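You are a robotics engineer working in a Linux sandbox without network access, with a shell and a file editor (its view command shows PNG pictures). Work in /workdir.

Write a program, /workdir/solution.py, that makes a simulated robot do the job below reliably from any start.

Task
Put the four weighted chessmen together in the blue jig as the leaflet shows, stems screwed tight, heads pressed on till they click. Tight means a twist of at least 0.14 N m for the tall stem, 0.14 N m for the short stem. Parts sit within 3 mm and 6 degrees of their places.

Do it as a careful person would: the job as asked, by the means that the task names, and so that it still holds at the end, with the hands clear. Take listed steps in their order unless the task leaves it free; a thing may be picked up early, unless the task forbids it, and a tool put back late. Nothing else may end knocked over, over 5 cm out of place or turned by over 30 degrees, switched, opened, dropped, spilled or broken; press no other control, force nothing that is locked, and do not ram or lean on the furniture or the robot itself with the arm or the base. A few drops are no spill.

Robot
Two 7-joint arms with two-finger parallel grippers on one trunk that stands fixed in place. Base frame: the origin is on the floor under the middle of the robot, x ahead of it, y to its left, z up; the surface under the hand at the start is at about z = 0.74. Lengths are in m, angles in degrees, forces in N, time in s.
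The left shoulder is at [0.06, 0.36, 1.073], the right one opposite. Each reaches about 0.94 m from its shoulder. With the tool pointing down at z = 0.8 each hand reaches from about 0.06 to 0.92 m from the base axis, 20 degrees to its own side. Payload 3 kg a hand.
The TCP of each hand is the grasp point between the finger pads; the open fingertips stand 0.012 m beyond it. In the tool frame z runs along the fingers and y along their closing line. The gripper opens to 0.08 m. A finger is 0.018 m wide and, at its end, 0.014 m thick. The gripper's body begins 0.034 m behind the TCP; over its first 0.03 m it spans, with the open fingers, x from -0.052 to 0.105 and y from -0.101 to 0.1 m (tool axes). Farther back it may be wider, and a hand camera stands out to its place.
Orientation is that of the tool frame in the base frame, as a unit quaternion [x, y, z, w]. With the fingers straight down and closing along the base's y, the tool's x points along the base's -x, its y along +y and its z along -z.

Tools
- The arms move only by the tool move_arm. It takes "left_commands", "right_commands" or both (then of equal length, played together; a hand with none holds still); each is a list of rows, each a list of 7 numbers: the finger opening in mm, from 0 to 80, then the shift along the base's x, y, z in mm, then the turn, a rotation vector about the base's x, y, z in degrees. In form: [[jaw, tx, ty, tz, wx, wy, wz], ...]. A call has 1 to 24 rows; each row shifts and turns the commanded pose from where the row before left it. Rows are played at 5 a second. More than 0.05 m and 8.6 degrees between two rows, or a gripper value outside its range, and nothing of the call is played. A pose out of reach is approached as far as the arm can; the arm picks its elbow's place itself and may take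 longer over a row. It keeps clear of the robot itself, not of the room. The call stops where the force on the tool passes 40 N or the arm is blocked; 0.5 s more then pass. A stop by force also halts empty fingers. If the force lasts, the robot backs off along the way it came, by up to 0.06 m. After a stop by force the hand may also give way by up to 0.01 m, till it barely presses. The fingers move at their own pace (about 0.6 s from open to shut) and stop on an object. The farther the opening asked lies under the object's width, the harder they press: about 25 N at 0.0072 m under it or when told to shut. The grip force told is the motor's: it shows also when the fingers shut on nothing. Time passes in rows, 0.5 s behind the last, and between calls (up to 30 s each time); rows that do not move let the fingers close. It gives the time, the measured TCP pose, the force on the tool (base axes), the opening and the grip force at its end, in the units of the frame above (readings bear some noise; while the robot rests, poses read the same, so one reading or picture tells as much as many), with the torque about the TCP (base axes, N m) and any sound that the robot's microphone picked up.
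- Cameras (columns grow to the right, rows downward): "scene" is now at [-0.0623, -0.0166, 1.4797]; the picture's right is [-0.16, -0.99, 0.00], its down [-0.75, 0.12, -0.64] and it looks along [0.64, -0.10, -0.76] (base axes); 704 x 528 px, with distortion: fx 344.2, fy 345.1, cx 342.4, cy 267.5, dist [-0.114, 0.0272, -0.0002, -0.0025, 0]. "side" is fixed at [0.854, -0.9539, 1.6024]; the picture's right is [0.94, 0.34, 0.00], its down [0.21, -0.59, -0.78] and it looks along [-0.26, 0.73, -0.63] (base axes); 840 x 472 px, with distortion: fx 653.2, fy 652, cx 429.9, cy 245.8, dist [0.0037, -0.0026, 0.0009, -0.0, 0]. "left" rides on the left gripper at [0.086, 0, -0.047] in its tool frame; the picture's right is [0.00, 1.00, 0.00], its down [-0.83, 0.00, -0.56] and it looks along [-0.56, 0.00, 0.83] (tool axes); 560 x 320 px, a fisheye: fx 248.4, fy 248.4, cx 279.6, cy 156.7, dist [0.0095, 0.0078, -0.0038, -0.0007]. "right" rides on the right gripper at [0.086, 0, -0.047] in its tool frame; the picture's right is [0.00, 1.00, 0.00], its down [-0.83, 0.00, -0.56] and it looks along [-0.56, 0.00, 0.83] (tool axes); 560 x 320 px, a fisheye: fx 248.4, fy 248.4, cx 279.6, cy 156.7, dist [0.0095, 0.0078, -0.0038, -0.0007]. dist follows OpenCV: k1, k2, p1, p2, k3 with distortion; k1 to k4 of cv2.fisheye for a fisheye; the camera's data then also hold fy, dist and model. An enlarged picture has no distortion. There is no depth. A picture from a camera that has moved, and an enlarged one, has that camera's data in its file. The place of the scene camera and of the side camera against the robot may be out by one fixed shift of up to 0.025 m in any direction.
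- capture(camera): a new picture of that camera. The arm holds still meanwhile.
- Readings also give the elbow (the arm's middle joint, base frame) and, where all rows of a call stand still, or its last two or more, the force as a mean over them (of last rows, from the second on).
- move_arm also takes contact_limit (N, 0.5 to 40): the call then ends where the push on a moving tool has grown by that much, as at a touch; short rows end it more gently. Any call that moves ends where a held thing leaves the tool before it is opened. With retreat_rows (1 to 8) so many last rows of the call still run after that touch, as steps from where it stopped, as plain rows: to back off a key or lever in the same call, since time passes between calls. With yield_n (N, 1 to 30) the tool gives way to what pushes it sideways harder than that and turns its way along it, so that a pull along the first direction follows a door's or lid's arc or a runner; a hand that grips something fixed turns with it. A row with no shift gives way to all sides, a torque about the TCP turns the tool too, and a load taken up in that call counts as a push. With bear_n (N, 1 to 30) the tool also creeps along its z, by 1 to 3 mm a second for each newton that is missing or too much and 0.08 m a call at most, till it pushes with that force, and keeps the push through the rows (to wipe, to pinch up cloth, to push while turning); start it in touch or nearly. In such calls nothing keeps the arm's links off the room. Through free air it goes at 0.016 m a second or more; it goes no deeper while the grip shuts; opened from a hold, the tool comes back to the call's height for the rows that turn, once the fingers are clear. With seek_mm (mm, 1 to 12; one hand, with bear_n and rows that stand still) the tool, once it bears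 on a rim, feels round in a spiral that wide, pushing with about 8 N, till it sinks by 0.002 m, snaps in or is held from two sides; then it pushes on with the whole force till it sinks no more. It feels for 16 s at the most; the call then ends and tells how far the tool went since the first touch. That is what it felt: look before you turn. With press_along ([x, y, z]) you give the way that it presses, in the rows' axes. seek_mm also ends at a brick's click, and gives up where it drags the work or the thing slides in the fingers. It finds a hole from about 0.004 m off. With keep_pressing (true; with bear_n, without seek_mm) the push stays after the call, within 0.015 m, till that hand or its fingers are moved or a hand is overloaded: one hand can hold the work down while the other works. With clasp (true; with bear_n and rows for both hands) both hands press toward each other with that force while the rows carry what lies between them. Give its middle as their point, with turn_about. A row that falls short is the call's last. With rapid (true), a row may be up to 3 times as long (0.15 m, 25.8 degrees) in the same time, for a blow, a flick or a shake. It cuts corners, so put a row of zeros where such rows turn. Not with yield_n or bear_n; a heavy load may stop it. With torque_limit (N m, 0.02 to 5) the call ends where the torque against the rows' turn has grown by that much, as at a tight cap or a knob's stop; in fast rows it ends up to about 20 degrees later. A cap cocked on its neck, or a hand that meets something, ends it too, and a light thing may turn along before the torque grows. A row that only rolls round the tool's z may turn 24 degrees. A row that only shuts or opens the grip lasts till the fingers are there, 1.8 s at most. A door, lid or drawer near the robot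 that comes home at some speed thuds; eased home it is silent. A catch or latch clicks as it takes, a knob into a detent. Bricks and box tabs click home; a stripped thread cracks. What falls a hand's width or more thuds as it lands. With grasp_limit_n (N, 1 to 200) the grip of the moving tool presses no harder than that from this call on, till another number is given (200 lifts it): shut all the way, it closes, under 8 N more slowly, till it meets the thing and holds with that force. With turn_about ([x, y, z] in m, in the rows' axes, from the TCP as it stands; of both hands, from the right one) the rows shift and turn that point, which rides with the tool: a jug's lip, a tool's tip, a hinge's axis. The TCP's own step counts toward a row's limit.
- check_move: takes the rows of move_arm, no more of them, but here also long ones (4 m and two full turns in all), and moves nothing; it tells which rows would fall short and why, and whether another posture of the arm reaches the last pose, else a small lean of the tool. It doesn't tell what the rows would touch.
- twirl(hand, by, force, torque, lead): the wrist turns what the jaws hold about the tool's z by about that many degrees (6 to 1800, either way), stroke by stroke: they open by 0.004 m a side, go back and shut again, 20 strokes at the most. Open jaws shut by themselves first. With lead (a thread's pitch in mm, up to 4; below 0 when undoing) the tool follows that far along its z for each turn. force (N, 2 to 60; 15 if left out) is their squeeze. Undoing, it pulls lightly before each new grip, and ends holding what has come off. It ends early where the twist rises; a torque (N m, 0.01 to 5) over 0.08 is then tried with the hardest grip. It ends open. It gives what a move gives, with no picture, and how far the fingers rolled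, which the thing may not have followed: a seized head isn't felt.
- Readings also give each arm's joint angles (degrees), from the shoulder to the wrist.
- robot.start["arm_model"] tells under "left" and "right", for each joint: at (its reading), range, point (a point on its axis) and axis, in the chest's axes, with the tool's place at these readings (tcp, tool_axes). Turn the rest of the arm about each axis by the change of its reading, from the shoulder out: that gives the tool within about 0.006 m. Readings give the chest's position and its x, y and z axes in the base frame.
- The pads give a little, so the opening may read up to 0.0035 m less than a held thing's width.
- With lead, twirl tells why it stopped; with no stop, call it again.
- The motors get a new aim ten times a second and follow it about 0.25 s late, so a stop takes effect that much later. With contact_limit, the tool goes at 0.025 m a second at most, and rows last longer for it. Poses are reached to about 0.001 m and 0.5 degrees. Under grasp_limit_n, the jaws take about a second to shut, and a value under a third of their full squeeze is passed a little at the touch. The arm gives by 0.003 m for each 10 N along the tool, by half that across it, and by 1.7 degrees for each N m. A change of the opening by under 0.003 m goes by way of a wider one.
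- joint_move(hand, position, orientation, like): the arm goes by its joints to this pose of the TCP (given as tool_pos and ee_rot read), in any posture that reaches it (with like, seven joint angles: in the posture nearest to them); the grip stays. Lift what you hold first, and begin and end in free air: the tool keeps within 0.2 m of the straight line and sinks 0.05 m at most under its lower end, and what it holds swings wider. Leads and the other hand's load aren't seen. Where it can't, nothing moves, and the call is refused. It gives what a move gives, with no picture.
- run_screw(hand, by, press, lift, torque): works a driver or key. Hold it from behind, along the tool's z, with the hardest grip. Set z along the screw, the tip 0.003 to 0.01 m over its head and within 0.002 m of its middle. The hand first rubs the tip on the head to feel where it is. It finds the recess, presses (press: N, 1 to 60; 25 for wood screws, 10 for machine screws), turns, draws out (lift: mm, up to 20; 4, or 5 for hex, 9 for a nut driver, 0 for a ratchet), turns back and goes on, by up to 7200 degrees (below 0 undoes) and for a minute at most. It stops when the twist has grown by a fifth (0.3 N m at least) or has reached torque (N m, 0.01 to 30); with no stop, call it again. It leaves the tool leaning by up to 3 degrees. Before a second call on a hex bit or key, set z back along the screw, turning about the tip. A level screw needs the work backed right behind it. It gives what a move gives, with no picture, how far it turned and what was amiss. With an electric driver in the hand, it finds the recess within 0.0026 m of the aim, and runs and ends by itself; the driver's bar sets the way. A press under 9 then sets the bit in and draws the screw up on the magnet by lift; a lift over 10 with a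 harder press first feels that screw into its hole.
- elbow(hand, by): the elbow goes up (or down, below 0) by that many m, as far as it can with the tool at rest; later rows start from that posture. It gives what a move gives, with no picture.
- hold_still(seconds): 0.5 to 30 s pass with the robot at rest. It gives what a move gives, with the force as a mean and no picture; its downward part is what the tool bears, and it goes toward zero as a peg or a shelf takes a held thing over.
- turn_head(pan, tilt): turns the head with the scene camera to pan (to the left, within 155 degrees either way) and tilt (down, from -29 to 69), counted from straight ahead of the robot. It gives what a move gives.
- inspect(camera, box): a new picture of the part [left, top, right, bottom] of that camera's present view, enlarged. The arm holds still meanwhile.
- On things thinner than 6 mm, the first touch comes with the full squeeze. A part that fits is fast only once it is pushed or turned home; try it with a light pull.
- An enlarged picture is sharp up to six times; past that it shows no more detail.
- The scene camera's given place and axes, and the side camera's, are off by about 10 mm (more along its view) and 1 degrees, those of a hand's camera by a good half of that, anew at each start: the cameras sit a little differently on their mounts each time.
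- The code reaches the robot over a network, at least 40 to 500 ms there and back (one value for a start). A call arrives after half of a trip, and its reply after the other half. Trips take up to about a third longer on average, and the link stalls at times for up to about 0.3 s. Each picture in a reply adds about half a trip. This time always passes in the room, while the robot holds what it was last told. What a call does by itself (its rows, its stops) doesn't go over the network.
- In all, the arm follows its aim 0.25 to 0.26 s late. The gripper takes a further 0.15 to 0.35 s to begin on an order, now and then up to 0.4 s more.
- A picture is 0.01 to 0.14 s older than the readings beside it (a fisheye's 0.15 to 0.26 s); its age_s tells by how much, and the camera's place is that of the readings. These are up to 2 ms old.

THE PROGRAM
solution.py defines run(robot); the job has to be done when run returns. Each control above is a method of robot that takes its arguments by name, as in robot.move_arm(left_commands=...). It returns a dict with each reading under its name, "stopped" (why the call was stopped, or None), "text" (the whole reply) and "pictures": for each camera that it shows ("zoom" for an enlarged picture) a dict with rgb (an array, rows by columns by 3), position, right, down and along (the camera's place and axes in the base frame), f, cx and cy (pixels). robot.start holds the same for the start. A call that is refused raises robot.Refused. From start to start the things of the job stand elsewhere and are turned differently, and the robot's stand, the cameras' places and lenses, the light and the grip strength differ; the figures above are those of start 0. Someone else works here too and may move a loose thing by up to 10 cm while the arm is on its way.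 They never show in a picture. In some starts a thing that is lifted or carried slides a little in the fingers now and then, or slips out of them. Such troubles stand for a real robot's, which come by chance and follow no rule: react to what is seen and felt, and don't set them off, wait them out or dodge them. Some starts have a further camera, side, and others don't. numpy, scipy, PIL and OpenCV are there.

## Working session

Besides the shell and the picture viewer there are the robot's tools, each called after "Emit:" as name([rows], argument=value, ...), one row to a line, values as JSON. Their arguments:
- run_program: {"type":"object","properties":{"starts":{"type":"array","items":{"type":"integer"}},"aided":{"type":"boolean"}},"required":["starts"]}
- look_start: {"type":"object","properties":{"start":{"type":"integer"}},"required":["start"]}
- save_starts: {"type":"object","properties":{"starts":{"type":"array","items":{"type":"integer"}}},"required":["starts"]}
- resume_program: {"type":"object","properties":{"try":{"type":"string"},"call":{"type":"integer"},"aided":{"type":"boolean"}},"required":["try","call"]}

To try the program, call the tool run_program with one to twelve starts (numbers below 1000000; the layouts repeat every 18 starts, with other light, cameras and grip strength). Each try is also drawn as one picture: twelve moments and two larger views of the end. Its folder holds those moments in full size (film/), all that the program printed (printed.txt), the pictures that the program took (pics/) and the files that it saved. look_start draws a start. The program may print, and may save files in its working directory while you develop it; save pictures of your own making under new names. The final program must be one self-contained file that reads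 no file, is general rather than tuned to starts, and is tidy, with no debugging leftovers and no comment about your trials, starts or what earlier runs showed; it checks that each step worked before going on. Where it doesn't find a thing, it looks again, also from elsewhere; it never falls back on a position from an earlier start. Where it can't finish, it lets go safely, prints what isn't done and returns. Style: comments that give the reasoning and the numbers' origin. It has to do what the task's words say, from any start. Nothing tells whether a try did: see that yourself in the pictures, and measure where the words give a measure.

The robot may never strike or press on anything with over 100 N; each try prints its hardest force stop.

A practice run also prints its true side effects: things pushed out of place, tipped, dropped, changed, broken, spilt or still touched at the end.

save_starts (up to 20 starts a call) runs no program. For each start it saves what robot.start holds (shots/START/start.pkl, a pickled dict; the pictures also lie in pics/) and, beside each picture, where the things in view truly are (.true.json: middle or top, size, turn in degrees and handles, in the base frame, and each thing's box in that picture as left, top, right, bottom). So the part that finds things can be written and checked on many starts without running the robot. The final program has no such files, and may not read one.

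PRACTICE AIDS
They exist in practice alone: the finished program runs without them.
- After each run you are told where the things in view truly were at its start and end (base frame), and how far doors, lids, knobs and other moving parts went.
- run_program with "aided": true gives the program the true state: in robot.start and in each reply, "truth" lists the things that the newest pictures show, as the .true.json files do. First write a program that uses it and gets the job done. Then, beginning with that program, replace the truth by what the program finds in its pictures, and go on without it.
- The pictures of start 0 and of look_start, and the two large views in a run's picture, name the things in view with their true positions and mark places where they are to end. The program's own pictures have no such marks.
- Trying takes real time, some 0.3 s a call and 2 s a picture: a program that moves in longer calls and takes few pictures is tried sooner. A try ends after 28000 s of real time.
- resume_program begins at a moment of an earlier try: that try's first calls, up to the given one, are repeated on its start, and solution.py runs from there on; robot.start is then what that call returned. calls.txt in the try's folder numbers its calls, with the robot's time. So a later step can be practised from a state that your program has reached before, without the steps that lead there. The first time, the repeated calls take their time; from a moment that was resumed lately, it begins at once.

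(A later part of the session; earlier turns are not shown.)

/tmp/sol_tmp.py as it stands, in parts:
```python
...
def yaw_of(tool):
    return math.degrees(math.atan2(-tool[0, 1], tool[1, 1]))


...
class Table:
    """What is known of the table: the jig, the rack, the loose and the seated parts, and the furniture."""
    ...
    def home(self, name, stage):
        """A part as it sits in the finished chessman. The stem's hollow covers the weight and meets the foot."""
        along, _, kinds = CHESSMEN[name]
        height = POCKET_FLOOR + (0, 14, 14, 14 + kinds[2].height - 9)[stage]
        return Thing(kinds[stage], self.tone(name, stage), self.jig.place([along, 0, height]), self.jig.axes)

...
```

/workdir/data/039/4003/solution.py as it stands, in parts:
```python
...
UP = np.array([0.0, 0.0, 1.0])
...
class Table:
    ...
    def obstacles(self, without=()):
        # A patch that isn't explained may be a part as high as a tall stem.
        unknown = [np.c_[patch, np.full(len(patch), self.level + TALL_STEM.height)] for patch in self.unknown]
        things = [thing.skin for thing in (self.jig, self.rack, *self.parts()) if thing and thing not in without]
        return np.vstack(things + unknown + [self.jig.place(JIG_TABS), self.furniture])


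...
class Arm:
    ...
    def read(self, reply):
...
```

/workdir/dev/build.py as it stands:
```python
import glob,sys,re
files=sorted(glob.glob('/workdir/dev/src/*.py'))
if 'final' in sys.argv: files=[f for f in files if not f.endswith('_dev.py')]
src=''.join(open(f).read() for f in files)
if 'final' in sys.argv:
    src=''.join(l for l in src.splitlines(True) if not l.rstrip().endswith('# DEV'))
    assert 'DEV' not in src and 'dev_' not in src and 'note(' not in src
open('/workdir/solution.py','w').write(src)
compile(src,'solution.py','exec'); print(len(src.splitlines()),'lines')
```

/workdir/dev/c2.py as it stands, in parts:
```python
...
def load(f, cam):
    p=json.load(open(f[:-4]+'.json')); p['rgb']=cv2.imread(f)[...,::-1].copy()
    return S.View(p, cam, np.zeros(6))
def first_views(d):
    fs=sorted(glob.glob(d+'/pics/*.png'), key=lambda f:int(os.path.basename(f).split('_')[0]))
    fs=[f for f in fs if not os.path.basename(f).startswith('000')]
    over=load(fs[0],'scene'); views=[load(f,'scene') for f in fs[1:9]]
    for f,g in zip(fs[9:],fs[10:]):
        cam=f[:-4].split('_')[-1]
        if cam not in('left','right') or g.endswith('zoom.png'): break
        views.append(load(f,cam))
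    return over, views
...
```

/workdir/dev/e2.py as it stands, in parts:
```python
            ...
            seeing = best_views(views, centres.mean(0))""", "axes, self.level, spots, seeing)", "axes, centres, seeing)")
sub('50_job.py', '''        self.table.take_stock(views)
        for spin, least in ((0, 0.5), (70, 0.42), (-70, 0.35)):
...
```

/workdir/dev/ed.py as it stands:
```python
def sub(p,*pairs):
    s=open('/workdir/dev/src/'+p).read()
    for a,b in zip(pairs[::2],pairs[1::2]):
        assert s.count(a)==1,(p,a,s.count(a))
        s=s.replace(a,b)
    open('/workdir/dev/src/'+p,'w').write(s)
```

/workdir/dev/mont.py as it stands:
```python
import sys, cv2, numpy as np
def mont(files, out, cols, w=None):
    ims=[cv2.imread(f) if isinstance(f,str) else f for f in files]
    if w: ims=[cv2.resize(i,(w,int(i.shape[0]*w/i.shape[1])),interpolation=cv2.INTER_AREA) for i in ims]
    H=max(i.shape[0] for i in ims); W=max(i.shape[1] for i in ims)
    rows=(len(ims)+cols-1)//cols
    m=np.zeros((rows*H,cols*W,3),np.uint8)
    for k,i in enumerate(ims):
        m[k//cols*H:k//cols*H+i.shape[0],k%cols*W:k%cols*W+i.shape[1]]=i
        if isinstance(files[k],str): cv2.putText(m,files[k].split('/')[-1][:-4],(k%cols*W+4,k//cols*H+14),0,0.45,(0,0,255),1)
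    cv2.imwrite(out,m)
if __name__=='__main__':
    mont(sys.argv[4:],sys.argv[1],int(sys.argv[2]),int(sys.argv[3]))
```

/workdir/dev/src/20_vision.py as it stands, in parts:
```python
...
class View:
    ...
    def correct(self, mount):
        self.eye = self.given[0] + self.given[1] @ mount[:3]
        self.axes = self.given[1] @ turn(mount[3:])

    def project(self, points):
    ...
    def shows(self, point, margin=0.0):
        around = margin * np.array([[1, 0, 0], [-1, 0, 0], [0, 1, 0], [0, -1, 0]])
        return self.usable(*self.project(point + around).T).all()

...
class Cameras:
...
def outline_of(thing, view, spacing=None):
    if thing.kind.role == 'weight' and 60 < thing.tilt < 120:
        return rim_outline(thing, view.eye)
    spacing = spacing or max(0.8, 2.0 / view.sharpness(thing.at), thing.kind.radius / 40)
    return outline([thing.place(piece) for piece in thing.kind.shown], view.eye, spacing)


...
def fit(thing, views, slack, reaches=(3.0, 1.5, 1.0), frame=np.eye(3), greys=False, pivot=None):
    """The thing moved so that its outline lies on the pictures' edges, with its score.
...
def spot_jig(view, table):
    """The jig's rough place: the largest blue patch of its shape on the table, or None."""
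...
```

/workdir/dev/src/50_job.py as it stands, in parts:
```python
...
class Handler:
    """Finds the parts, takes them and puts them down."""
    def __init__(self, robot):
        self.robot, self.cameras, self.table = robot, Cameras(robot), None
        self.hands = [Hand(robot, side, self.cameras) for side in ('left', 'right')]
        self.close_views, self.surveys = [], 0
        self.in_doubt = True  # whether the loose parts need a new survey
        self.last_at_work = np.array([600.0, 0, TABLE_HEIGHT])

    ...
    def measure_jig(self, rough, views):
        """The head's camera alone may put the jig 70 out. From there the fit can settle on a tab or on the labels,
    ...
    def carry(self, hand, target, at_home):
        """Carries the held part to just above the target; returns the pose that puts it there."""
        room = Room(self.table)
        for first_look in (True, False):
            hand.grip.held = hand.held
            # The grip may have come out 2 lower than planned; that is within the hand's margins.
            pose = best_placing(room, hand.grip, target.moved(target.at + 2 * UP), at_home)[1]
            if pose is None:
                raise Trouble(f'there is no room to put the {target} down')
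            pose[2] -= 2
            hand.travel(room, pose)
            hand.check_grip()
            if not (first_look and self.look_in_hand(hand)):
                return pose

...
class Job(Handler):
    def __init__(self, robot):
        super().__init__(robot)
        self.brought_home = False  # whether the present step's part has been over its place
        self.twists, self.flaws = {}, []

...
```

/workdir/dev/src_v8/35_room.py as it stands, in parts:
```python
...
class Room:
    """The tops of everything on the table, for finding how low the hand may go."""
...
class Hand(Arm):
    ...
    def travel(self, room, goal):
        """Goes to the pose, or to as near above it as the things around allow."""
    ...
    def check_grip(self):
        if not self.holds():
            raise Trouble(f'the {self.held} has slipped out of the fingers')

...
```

View /tmp/k4003.png

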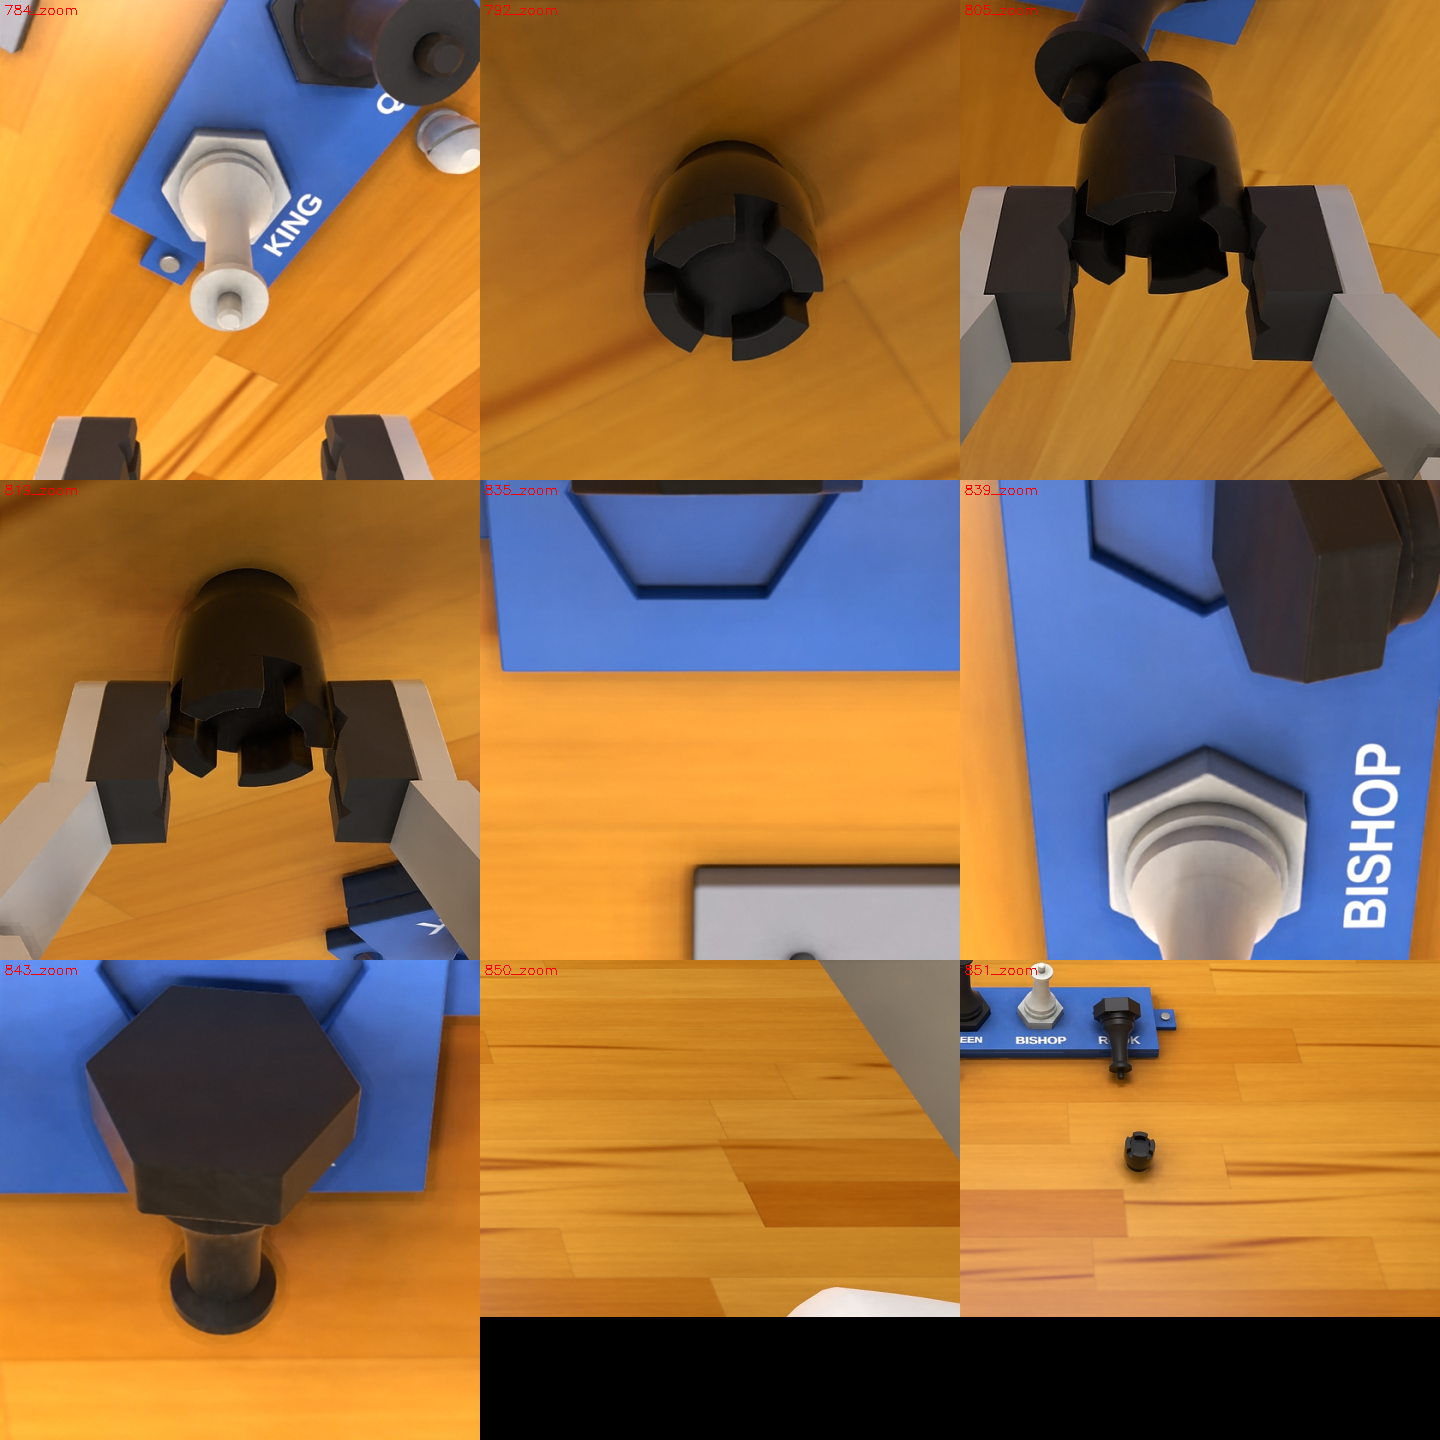

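```bash
cd /workdir/dev; cat > c8.py <<'E'
from c2 import *
d=sys.argv[1]; a,b=int(sys.argv[2]),int(sys.argv[3])
for f in sorted(glob.glob(d+'/pics/*.json'), key=lambda f:int(os.path.basename(f).split('_')[0])):
    n,cam=os.path.basename(f)[:-5].split('_')[:2]
    if a<=int(n)<=b and cam in('left','right'):
        w=load(f[:-5]+'.png',cam)
        R=w.given[1]@np.array([[0,1,0],[-0.829,0,-0.559],[-0.559,0,0.829]]); tcp=w.given[0]-R@S.CAMERA_PLACE
        print(n,cam,tcp,'yaw',round(S.yaw_of(R)),'z',R[:,2]*57.3)
E
export OMP_NUM_THREADS=1; python3 c8.py ../data/039/4003 780 1010 | grep -v "104.\.\|105.\." ; echo; python3 c8.py ../data/038/4000 910 975; echo
for d in ../data/039/5003 ../data/038/4002 ../runs/037_start3005; do n=$(grep turn_head $d/calls.txt | sed -n 2p | cut -d' ' -f1); echo $d $n; awk -v n=$n '$1>n-48 && $1<n{printf "%s:%s:%s ", $1,$2,substr($4,1,4)}' $d/calls.txt; echo; ls $d/pics | grep scene.png | sort -n | tr '\n' ' ' | sed 's/_scene.png//g'; echo; done; sed -n '1,/^class Hand/p' src/35_room.py; sed -n '/^def best_placing/,/^class/p' src/40_plan.py
```

```text
783 right [593.08 113.86 892.72] yaw 123 z [ -0.24   0.57 -57.29]
791 left [786.29 139.97 838.18] yaw -31 z [  0.1   -0.05 -57.29]
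804 left [ 592.75 -115.58  856.29] yaw -75 z [  0.01  -0.27 -57.29]
818 left [ 432.66 -120.27  774.48] yaw -30 z [  0.12  -0.02 -57.29]
834 right [ 591.23 -117.45  912.46] yaw 0 z [  0.3   -0.18 -57.29]
838 right [ 591.46 -112.66  908.33] yaw 90 z [  0.06  -0.05 -57.29]
842 right [ 593.53 -113.43  909.05] yaw -180 z [ -0.23  -0.15 -57.29]
894 right [ 428.14 -122.43  835.94] yaw 67 z [  0.06  -0.   -57.29]
910 right [ 592.34 -115.07  852.5 ] yaw 30 z [  0.18   0.09 -57.29]
923 right [ 594.45 -111.39  803.1 ] yaw 34 z [  0.48   0.23 -57.29]
930 right [ 591.14 -114.85  913.78] yaw 33 z [  0.13   0.26 -57.29]
934 right [ 591.88 -114.58  907.49] yaw 122 z [ -0.09   0.32 -57.29]
939 right [ 592.06 -116.14  909.77] yaw -57 z [  0.    -0.29 -57.29]
946 right [ 592.34 -115.15  909.84] yaw -50 z [  0.31   0.05 -57.29]
950 right [ 590.89 -115.05  910.05] yaw 40 z [  0.12   0.31 -57.29]
954 right [ 592.48 -113.03  910.25] yaw 130 z [  0.08  -0.07 -57.29]
1005 right [ 631.94 -139.68  877.08] yaw 21 z [  0.39   0.04 -57.29]
1009 right [ 672.9  -154.18  875.93] yaw 121 z [ -0.32  -0.02 -57.29]

915 left [720.86 168.69 836.14] yaw -60 z [  0.26   0.05 -57.29]
926 left [ 592.32 -215.2   853.8 ] yaw -90 z [ -0.12  -0.26 -57.29]
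941 left [ 593.52 -212.03  848.37] yaw -90 z [  0.32  -0.17 -57.29]
946 left [ 592.32 -213.07  851.66] yaw -90 z [ -0.06  -0.1  -57.29]
963 left [ 599.45 -214.82  845.57] yaw -90 z [  0.15  -0.04 -57.29]
969 left [ 430.81 -215.98  771.78] yaw -60 z [ -0.14   0.09 -57.29]

../data/039/5003 139
92:114.7:move 93:115.7:hold 94:115.8:capt 95:118.5:move 96:119.6:hold 97:119.7:capt 98:122.3:move 99:123.4:hold 100:123.5:capt 101:126.2:move 102:127.3:hold 103:127.4:capt 104:131.1:move 105:132.2:hold 106:132.2:capt 107:142.9:capt 108:144.1:move 109:145.4:move 110:148.3:join 111:152.9:move 112:154.0:hold 113:154.2:capt 114:154.4:insp 115:155.6:move 116:156.4:move 117:157.3:move 118:158.1:move 119:158.9:move 120:161.7:move 121:162.5:move 122:163.3:move 123:164.1:move 124:164.9:move 125:165.7:move 126:166.5:move 127:167.3:move 128:168.2:move 129:169.9:move 130:171.5:move 131:173.8:move 132:174.8:hold 133:178.6:move 134:179.8:move 135:182.2:move 136:183.1:move 137:184.3:move 138:187.4:join 
000 010 127 165 210 258 297 339 374 425 472 515 548 636 715 800 874 911 949 1024 1087 1134 
../data/038/4002 931
884:1387.6:move 885:1388.4:move 886:1389.3:move 887:1390.1:move 888:1390.9:move 889:1391.8:move 890:1392.6:move 891:1393.7:move 892:1394.5:move 893:1395.4:move 894:1396.2:move 895:1397.1:move 896:1397.9:move 897:1398.7:move 898:1399.6:move 899:1400.4:move 900:1401.7:move 901:1418.5:move 902:1419.7:hold 903:1419.8:capt 904:1420.0:insp 905:1421.2:move 906:1422.0:move 907:1423.2:hold 908:1423.3:capt 909:1423.5:insp 910:1424.4:move 911:1425.8:move 912:1426.9:hold 913:1430.1:move 914:1431.4:move 915:1433.6:move 916:1435.3:move 917:1436.4:hold 918:1436.6:capt 919:1436.7:insp 920:1440.0:move 921:1441.2:hold 922:1441.3:capt 923:1441.5:insp 924:1446.9:move 925:1448.0:hold 926:1448.2:capt 927:1448.3:insp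 928:1449.3:move 929:1450.4:move 930:1453.5:join 
000 011 121 166 201 233 264 303 341 388 427 494 583 650 744 775 803 878 919 986 1028 1075 
../runs/037_start3005 998
951:1444.3:move 952:1445.4:hold 953:1445.5:capt 954:1445.7:insp 955:1446.1:capt 956:1449.4:move 957:1450.5:hold 958:1450.6:capt 959:1450.8:insp 960:1452.3:move 961:1453.2:move 962:1456.2:move 963:1457.0:move 964:1458.5:move 965:1459.7:move 966:1462.1:move 967:1463.3:hold 968:1463.4:capt 969:1463.6:insp 970:1464.5:move 971:1465.3:move 972:1466.2:move 973:1467.2:move 974:1468.0:move 975:1468.9:move 976:1469.7:move 977:1470.5:move 978:1471.4:move 979:1472.2:move 980:1473.0:move 981:1473.9:move 982:1476.1:move 983:1478.7:move 984:1480.6:move 985:1482.1:move 986:1482.9:move 987:1484.1:move 988:1485.2:hold 989:1485.3:capt 990:1485.5:insp 991:1490.2:move 992:1491.3:hold 993:1491.4:capt 994:1491.6:insp 995:1492.6:move 996:1493.6:move 997:1495.7:join 
000 010 127 169 220 275 307 338 380 425 473 550 634 725 805 849 873 953 1005 1050 


@functools.lru_cache
def hand_boxes(opening):
    """The hand as boxes (low corner, high corner) in the tool frame, measured in pictures of it.

    The fingertips reach 1.5 farther here than they do, and the bulky parts 4, which keeps them off things."""
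    half = opening / 2
    finger = np.array([[(-9, half, -8), (9, half + 15, 13)], [(-11, half, -17), (11, half + 21, -8)],
                       [(-11, half, -35), (11, half + 27, -17)]])
    body, plug = [(-31, -102, -110), (31, 102, -31)], [(-52, -17, -82), (0, 17, -40)]
    camera, flange = [(0, -20, -82), (112, 20, -43)], [(-95, -48, -160), (95, 48, -104)]
    return np.vstack([finger, np.sort(finger * [1, -1, 1], axis=1), [body, plug, camera, flange]])


WRIST_BOX = np.array([[(-75, -75, -75), (75, 75, 75)]])


def drawn_back(pose):
    """75 back along the tool, the camera sees what the fingers would grip at that pose, clear of the fingers."""
    return np.r_[pose[:3] - 75 * tool_axes(*pose[3:])[:, 2], pose[3:]]


class Room:
    """The tops of everything on the table, for finding how low the hand may go."""

    def __init__(self, table, without=()):
        points = table.obstacles(without)
        points = points[np.argsort(-points[:, 2])]
        self.tops = points[np.unique(np.rint(points[:, :2] / 3), axis=0, return_index=True)[1]]
        self.tree, self.level = cKDTree(self.tops[:, :2]), table.level

    def lift_for(self, origin, axes, boxes, margin):
        """How far these boxes, widened by the margin, have to rise to be above everything (below 0: may sink)."""
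        middle, half = boxes.mean(1), np.ptp(boxes, axis=1) / 2
        lift = self.level - origin[2] - (middle @ axes[2] - half @ abs(axes[2])).min()
        half = half + [margin, margin, 0]
        span = (abs(middle @ axes[:2].T) + half @ abs(axes[:2].T)).max(0)
        near = self.tops[self.tree.query_ball_point(origin[:2], length(span))]
        # As the boxes rise, each point passes through them on a straight line; it's clear once it has left.
        sink = np.where(abs(axes[2]) < 1e-6, 1e-6, axes[2])
        passing, stay = ((near - origin) @ axes - middle[:, None]) / sink, (half / abs(sink))[:, None]
        enter, leave = (passing - stay).max(-1), (passing + stay).min(-1)
        return leave[enter < leave].max(initial=lift)

    def lift_needed(self, arm, pose, opening, margin, held=None):
        axes = tool_axes(*pose[3:])
        lift = max(self.lift_for(pose[:3], axes, hand_boxes(round(opening)), margin),
                   self.lift_for(arm.wrist(pose), np.eye(3), WRIST_BOX, margin))
        if held:
            part = held.from_frame(pose[:3], axes)
            lift = max(lift, self.lift_for(part.at, part.axes, part.kind.box, margin))
        return lift

    def pose_cost(self, arm, pose, opening):
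        """What it costs, counted in mm of travel, to work at this pose; infinite where it can't be done.

        Near neighbours cost most; then come a stretched or folded arm, a lean and a last joint near its end."""
        # The arm also has to draw back from the pose for a look, and to rise by 130 over a finished chessman.
        # With the wrist 260 from the shoulder, the elbow is folded as far as `posture` lets it.
        wrists = np.array([arm.wrist(drawn_back(pose)) + 60 * UP, arm.wrist(pose) + 130 * UP]) - arm.shoulder
        tucked = np.linalg.norm(np.c_[wrists[:, :2], np.minimum(wrists[:, 2], 0)], axis=1).min()
        if tucked < 270 or self.lift_needed(arm, pose, opening, 3.5) > 0:
            return math.inf
        joints = arm.posture(pose, bend=36)
        if joints is None:
            return math.inf
        cost = (40 * max(0, 48 - joints[3]) + 2 * max(0, 80 - joints[3]) + 4 * max(0, 310 - tucked) + 6 * abs(pose[4])
                + max(0, abs(joints[6] - arm.limits[6].mean()) - 90))
        for margin, crowding in ((6, 400), (9, 150), (14, 50)):
            if self.lift_needed(arm, pose, opening, margin) > 0:
                return cost + crowding
        return cost


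class Hand(Arm):
def best_placing(room, grip, target, at_home):
    """The cost and the tool's pose for putting the gripped part at the target. On the table the part may be
    turned as suits the arm; at home in the jig only as far as it looks the same."""
    hand, held = grip.hand, grip.held
    lean = lean_of(held.axes[:, 2])
    if grip.hold:
        # The part is put down as it lay and left to settle.
        ways = [(grip.pose[3] + spin, grip.pose[4]) for spin in range(0, 360, 30)]
    elif is_upright(target):
        yaw = target.yaw - bearing(tool_axes(0, lean) @ held.axes[:, 0])
        ways = [(yaw + spin, lean) for spin in range(0, 360, at_home and held.kind.period or 15)]
    else:
        yaw = bearing(target.axes[:, 2])
        ways = [(yaw, wrap(lean - target.tilt)), (yaw + 180, wrap(lean + target.tilt))]
    # The hand can't lie flat on the table; a fallen part is raised as far as it can be and tips the rest itself.
    rest = held.kind.safe_tilt if is_upright(target) else 15
    ways = [(yaw, lean - math.copysign(short, lean), short) for short in (0, rest / 2, rest) for yaw, lean in ways
            if not short or abs(lean) > 45 and not (at_home or grip.hold)]
    best = math.inf, None
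    for yaw, lean, short in ways:
        axes = tool_axes(yaw, lean)
        centre = target.centre + UP * (held.kind.rest_height(axes @ held.axes) - held.kind.rest_height(target.axes))
        pose = hand.unwound(np.r_[centre - axes @ held.centre, yaw, lean])
        cost = 0.4 * abs(pose[3] - hand.unwound(grip.pose)[3]) + 300 * short / rest
        if at_home and held.kind.role == 'stem':
            # The first clockwise turn of the screw is made with this same grip.
            cost += 3 * max(0, hand.middle_yaw(pose[:3]) + 10 - pose[3])
        if cost + 6 * abs(lean) < best[0] and abs(lean) < 75:
            if not at_home:
                # Where the hand would touch the table first, the part may be let go up to 6 above it.
                drop = max(0.0, room.lift_needed(hand, pose, grip.opening, 14) + 0.01)
                pose[2] += drop
                cost += 40 * drop if drop < 6 else math.inf
            if cost < best[0]:
                best = min(best, (cost + room.pose_cost(hand, pose, grip.opening), pose), key=lambda way: way[0])
    return best


class Planner:
```

```bash
cd /workdir/dev; cat > c9.py <<'E'
from c2 import *
import types
from mont import mont
d=sys.argv[1]; a,b=int(sys.argv[2]),int(sys.argv[3]); name=sys.argv[4]
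over,views=first_views(d); me=types.SimpleNamespace(cameras=S.Cameras(None))
T=S.Table(S.Handler.measure_jig(me,S.spot_jig(over,740.),views)); m=me.cameras.mounts; h=T.home(name,2); ims=[]
for f in sorted(glob.glob(d+'/pics/*.png'), key=lambda f:int(os.path.basename(f).split('_')[0])):
    n,c=os.path.basename(f)[:-4].split('_')[:2]
    if c!='zoom': cam=c
    if a<=int(n)<=b:
        v=load(f,cam); v.correct(m[cam])
        if not v.shows(h.centre): continue
        r=S.fit(h,[v],[.5,.5,1,3,3,.1],(5,3,1.5,1),greys=True,pivot=h.at-14*S.UP)
        print(n,c,(r.axes[:2,2]*57.3).round(1),round(r.at[2]-h.at[2],1),round(r.score,2),end=' | ')
        P=v.project(S.outline_of(h,v,2.5)[0]); c0=(P.min(0)+P.max(0))/2; s=230/(1.5*np.ptp(P,axis=0).max())
        im=cv2.warpAffine(v.lens['rgb'][...,::-1].copy(),np.array([[s,0,115-s*c0[0]],[0,s,115-s*c0[1]]]),(230,230),flags=cv2.INTER_CUBIC)
        for p in (P-c0)*s+115: cv2.circle(im,tuple(np.rint(p).astype(int).tolist()),1,(0,255,0),-1)
        cv2.putText(im,n+c,(3,12),0,.45,(0,0,255),1); ims.append(im)
mont(ims[-24:],sys.argv[5],8); print()
E
export OMP_NUM_THREADS=1; python3 c9.py ../data/039/4003 520 806 rook /tmp/a.png > /tmp/o1 & python3 c9.py ../data/038/4000 660 1080 rook /tmp/b.png > /tmp/o2; wait; cat /tmp/o1; echo; cat /tmp/o2; python3 c8.py ../data/039/5003 125 162; cd ../data/039/5003/pics; F=$(ls | grep png | sort -n | awk -F_ '$1>125 && $1<166'); echo $F; python3 /workdir/dev/mont.py /tmp/c.png 3 500 $F
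```

```text
558 right [ 0.2 -0.2] -0.3 0.6 | 559 zoom [ 0.1 -0.4] -0.3 0.81 | 560 scene [-0.2  0.9] -0.1 0.66 | 563 right [-0.4 -0.2] -0.6 0.76 | 577 right [-0.1  0.2] -0.7 0.76 | 630 right [0.1 0.3] -0.0 0.62 | 632 scene [-0.2  0.9] -0.1 0.62 | 635 right [0.4 0.4] -0.0 0.64 | 711 scene [-0.1  1. ] -0.1 0.68 | 785 scene [-0.2  1. ] -0.1 0.68 | 804 left [ 1.4 -2.3] 0.4 0.25 | 

662 right [ 0.1 -0.3] -0.8 0.64 | 663 zoom [-0. -0.] -0.8 0.77 | 664 scene [0.1 0.9] -0.1 0.6 | 684 right [ 0.2 -0.4] -0.6 0.87 | 748 right [ 0.4 -0.4] -0.2 0.8 | 750 scene [0.1 0.9] -0.1 0.59 | 844 scene [0.2 0.9] -0.1 0.55 | 847 right [ 0.  -0.2] -0.7 0.71 | 909 scene [0.2 0.9] -0.0 0.63 | 926 left [-2.2 -3.2] 0.8 0.41 | 941 left [-0.5 -0.8] 0.3 0.41 | 942 zoom [ 0.8 -2.6] -0.0 0.4 | 946 left [-2.5 -3.1] 0.7 0.41 | 947 zoom [-0.6 -1.2] -0.0 0.25 | 963 left [ 3.8 -2.3] 0.4 0.46 | 964 zoom [ 3.5 -2.4] 0.3 0.31 | 989 right [-0.3  0.1] -0.2 0.65 | 990 zoom [-0.4  0.1] 0.3 0.82 | 993 right [ 0.3 -1. ] -0.0 0.55 | 994 zoom [-0.1 -0.6] 0.1 0.79 | 997 right [1.  0.1] -0.2 0.62 | 998 zoom [ 0.7 -0. ] -0.2 0.77 | 1004 scene [0.6 1.1] 0.0 0.68 | 1006 zoom [-0.7  0.3] 0.7 0.79 | 1010 zoom [-0. -0.] -0.2 0.83 | 1015 left [0.  2.4] -0.4 0.46 | 1027 left [-1.   0.8] -0.3 0.57 | 1033 right [0.2 1.3] -0.0 0.36 | 1039 right [ 0.9 -0.9] -0.0 0.51 | 1042 right [ 1.1 -0.5] 0.1 0.51 | 1045 right [-0.  -0.4] 0.0 0.57 | 1046 scene [0.6 1.1] -0.0 0.55 | 1063 right [0.6 0.3] -0.7 0.63 | 1075 right [0.6 0. ] 0.2 0.54 | 1076 zoom [1.2 0.1] 0.7 0.59 | 1079 right [0.9 0.3] 0.3 0.57 | 1080 zoom [1.3 0.1] 1.0 0.62 | 
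126 right [491.64 -71.26 921.53] yaw 34 z [ 12.75   8.31 -55.24]
134 left [449.87  -2.82 832.31] yaw -115 z [ -0.03   0.01 -57.29]
126_right.png 127_scene.png 134_left.png 135_zoom.png 165_scene.png
```

View /tmp/a.png

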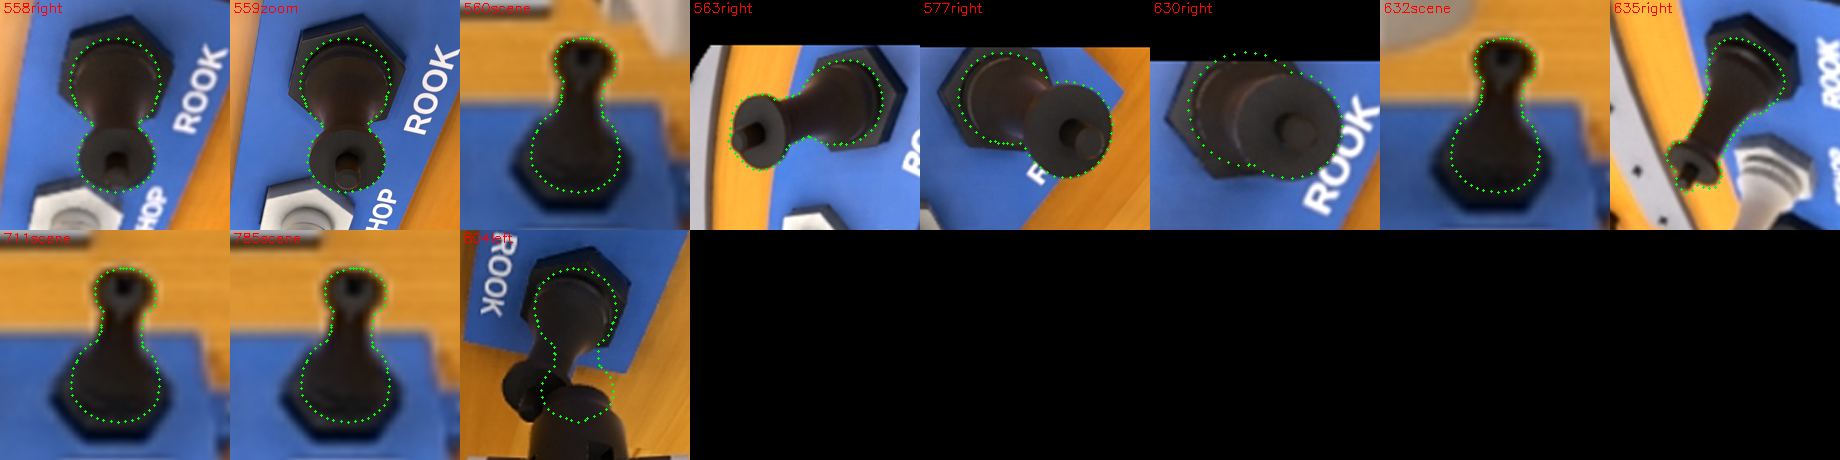

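View /tmp/c.png

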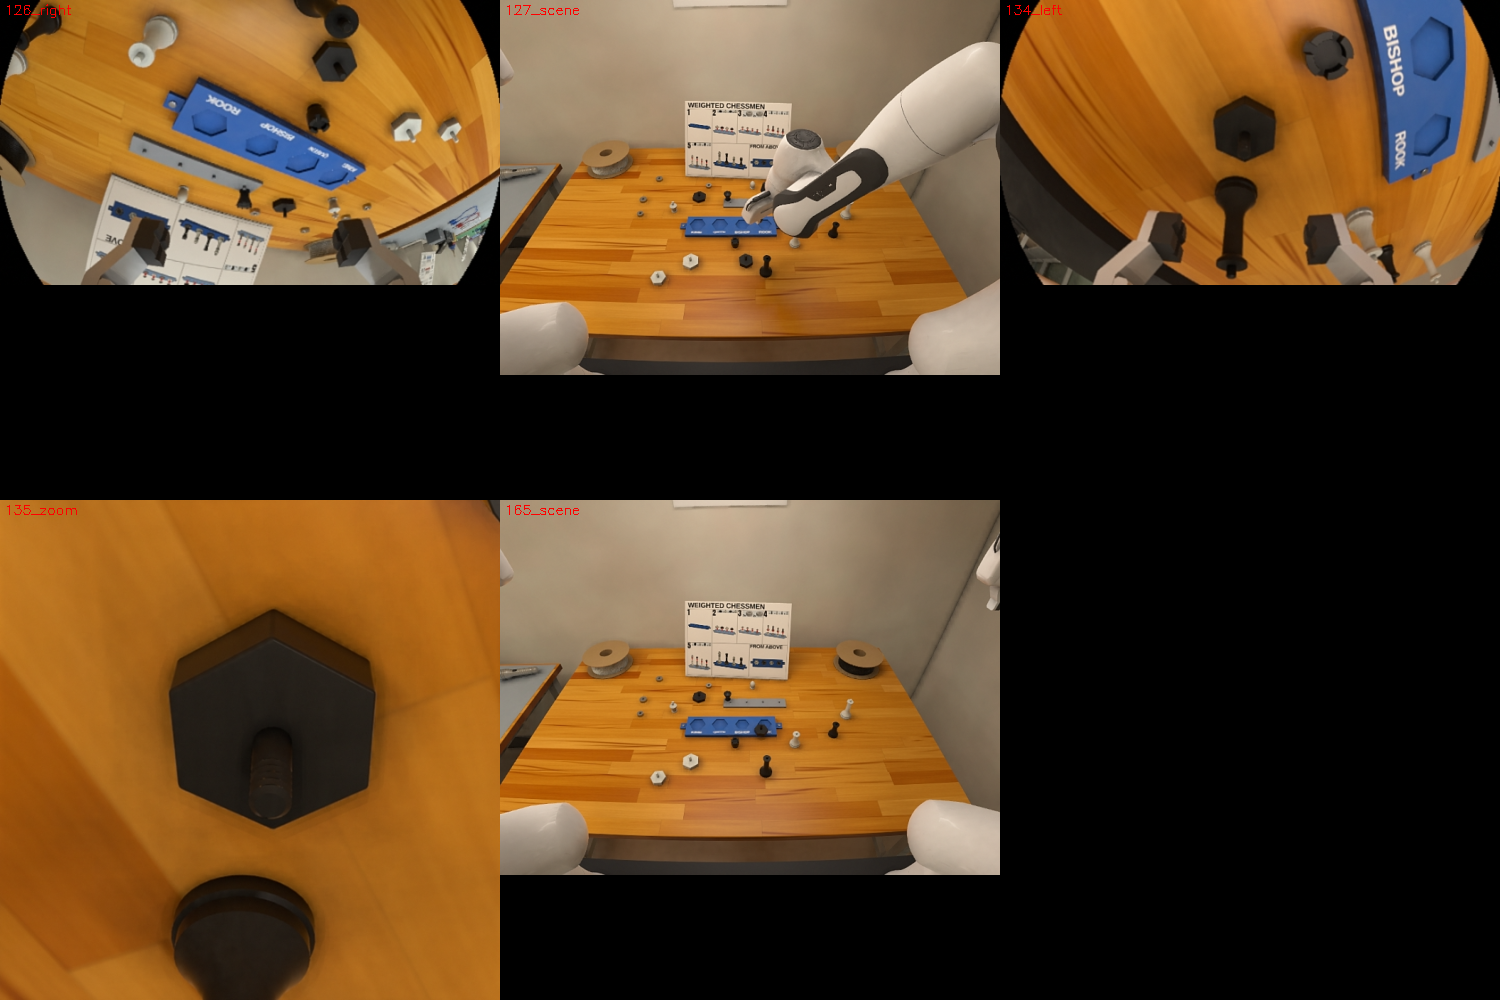

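```bash
cd /workdir/dev; cp -r src src_v9; PYTHONPATH=. python3 - <<'E'
from ed import sub
sub('35_room.py',
'''    def __init__(self, table, without=()):
        points = table.obstacles(without)
''','''    def __init__(self, table, without=(), headroom=0.0):
        points = table.obstacles(without) + UP * headroom
''')
sub('50_job.py',
'''            hand.travel(room, pose)
            hand.check_grip()
''','''            # On the way a head may slide down by up to 12 and still be held; it has to clear the stems even then.
            hand.travel(Room(self.table, headroom=12), pose)
            hand.check_grip()
''')
E
cd ..; python3 dev/build.py final; cp solution.py dev/final_040.py; diff dev/final_039.py solution.py; awk 'length>120' solution.py | wc -l; grep -n "DEV\b\|truth\|TMP" solution.py; python3 -c "import ast;ast.parse(open('solution.py').read())"
```

```text
2003 lines
1098,1099c1098,1099
<     def __init__(self, table, without=()):
<         points = table.obstacles(without)
---
>     def __init__(self, table, without=(), headroom=0.0):
>         points = table.obstacles(without) + UP * headroom
1677c1677,1678
<             hand.travel(room, pose)
---
>             # On the way a head may slide down by up to 12 and still be held; it has to clear the stems even then.
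>             hand.travel(Room(self.table, headroom=12), pose)
0
```

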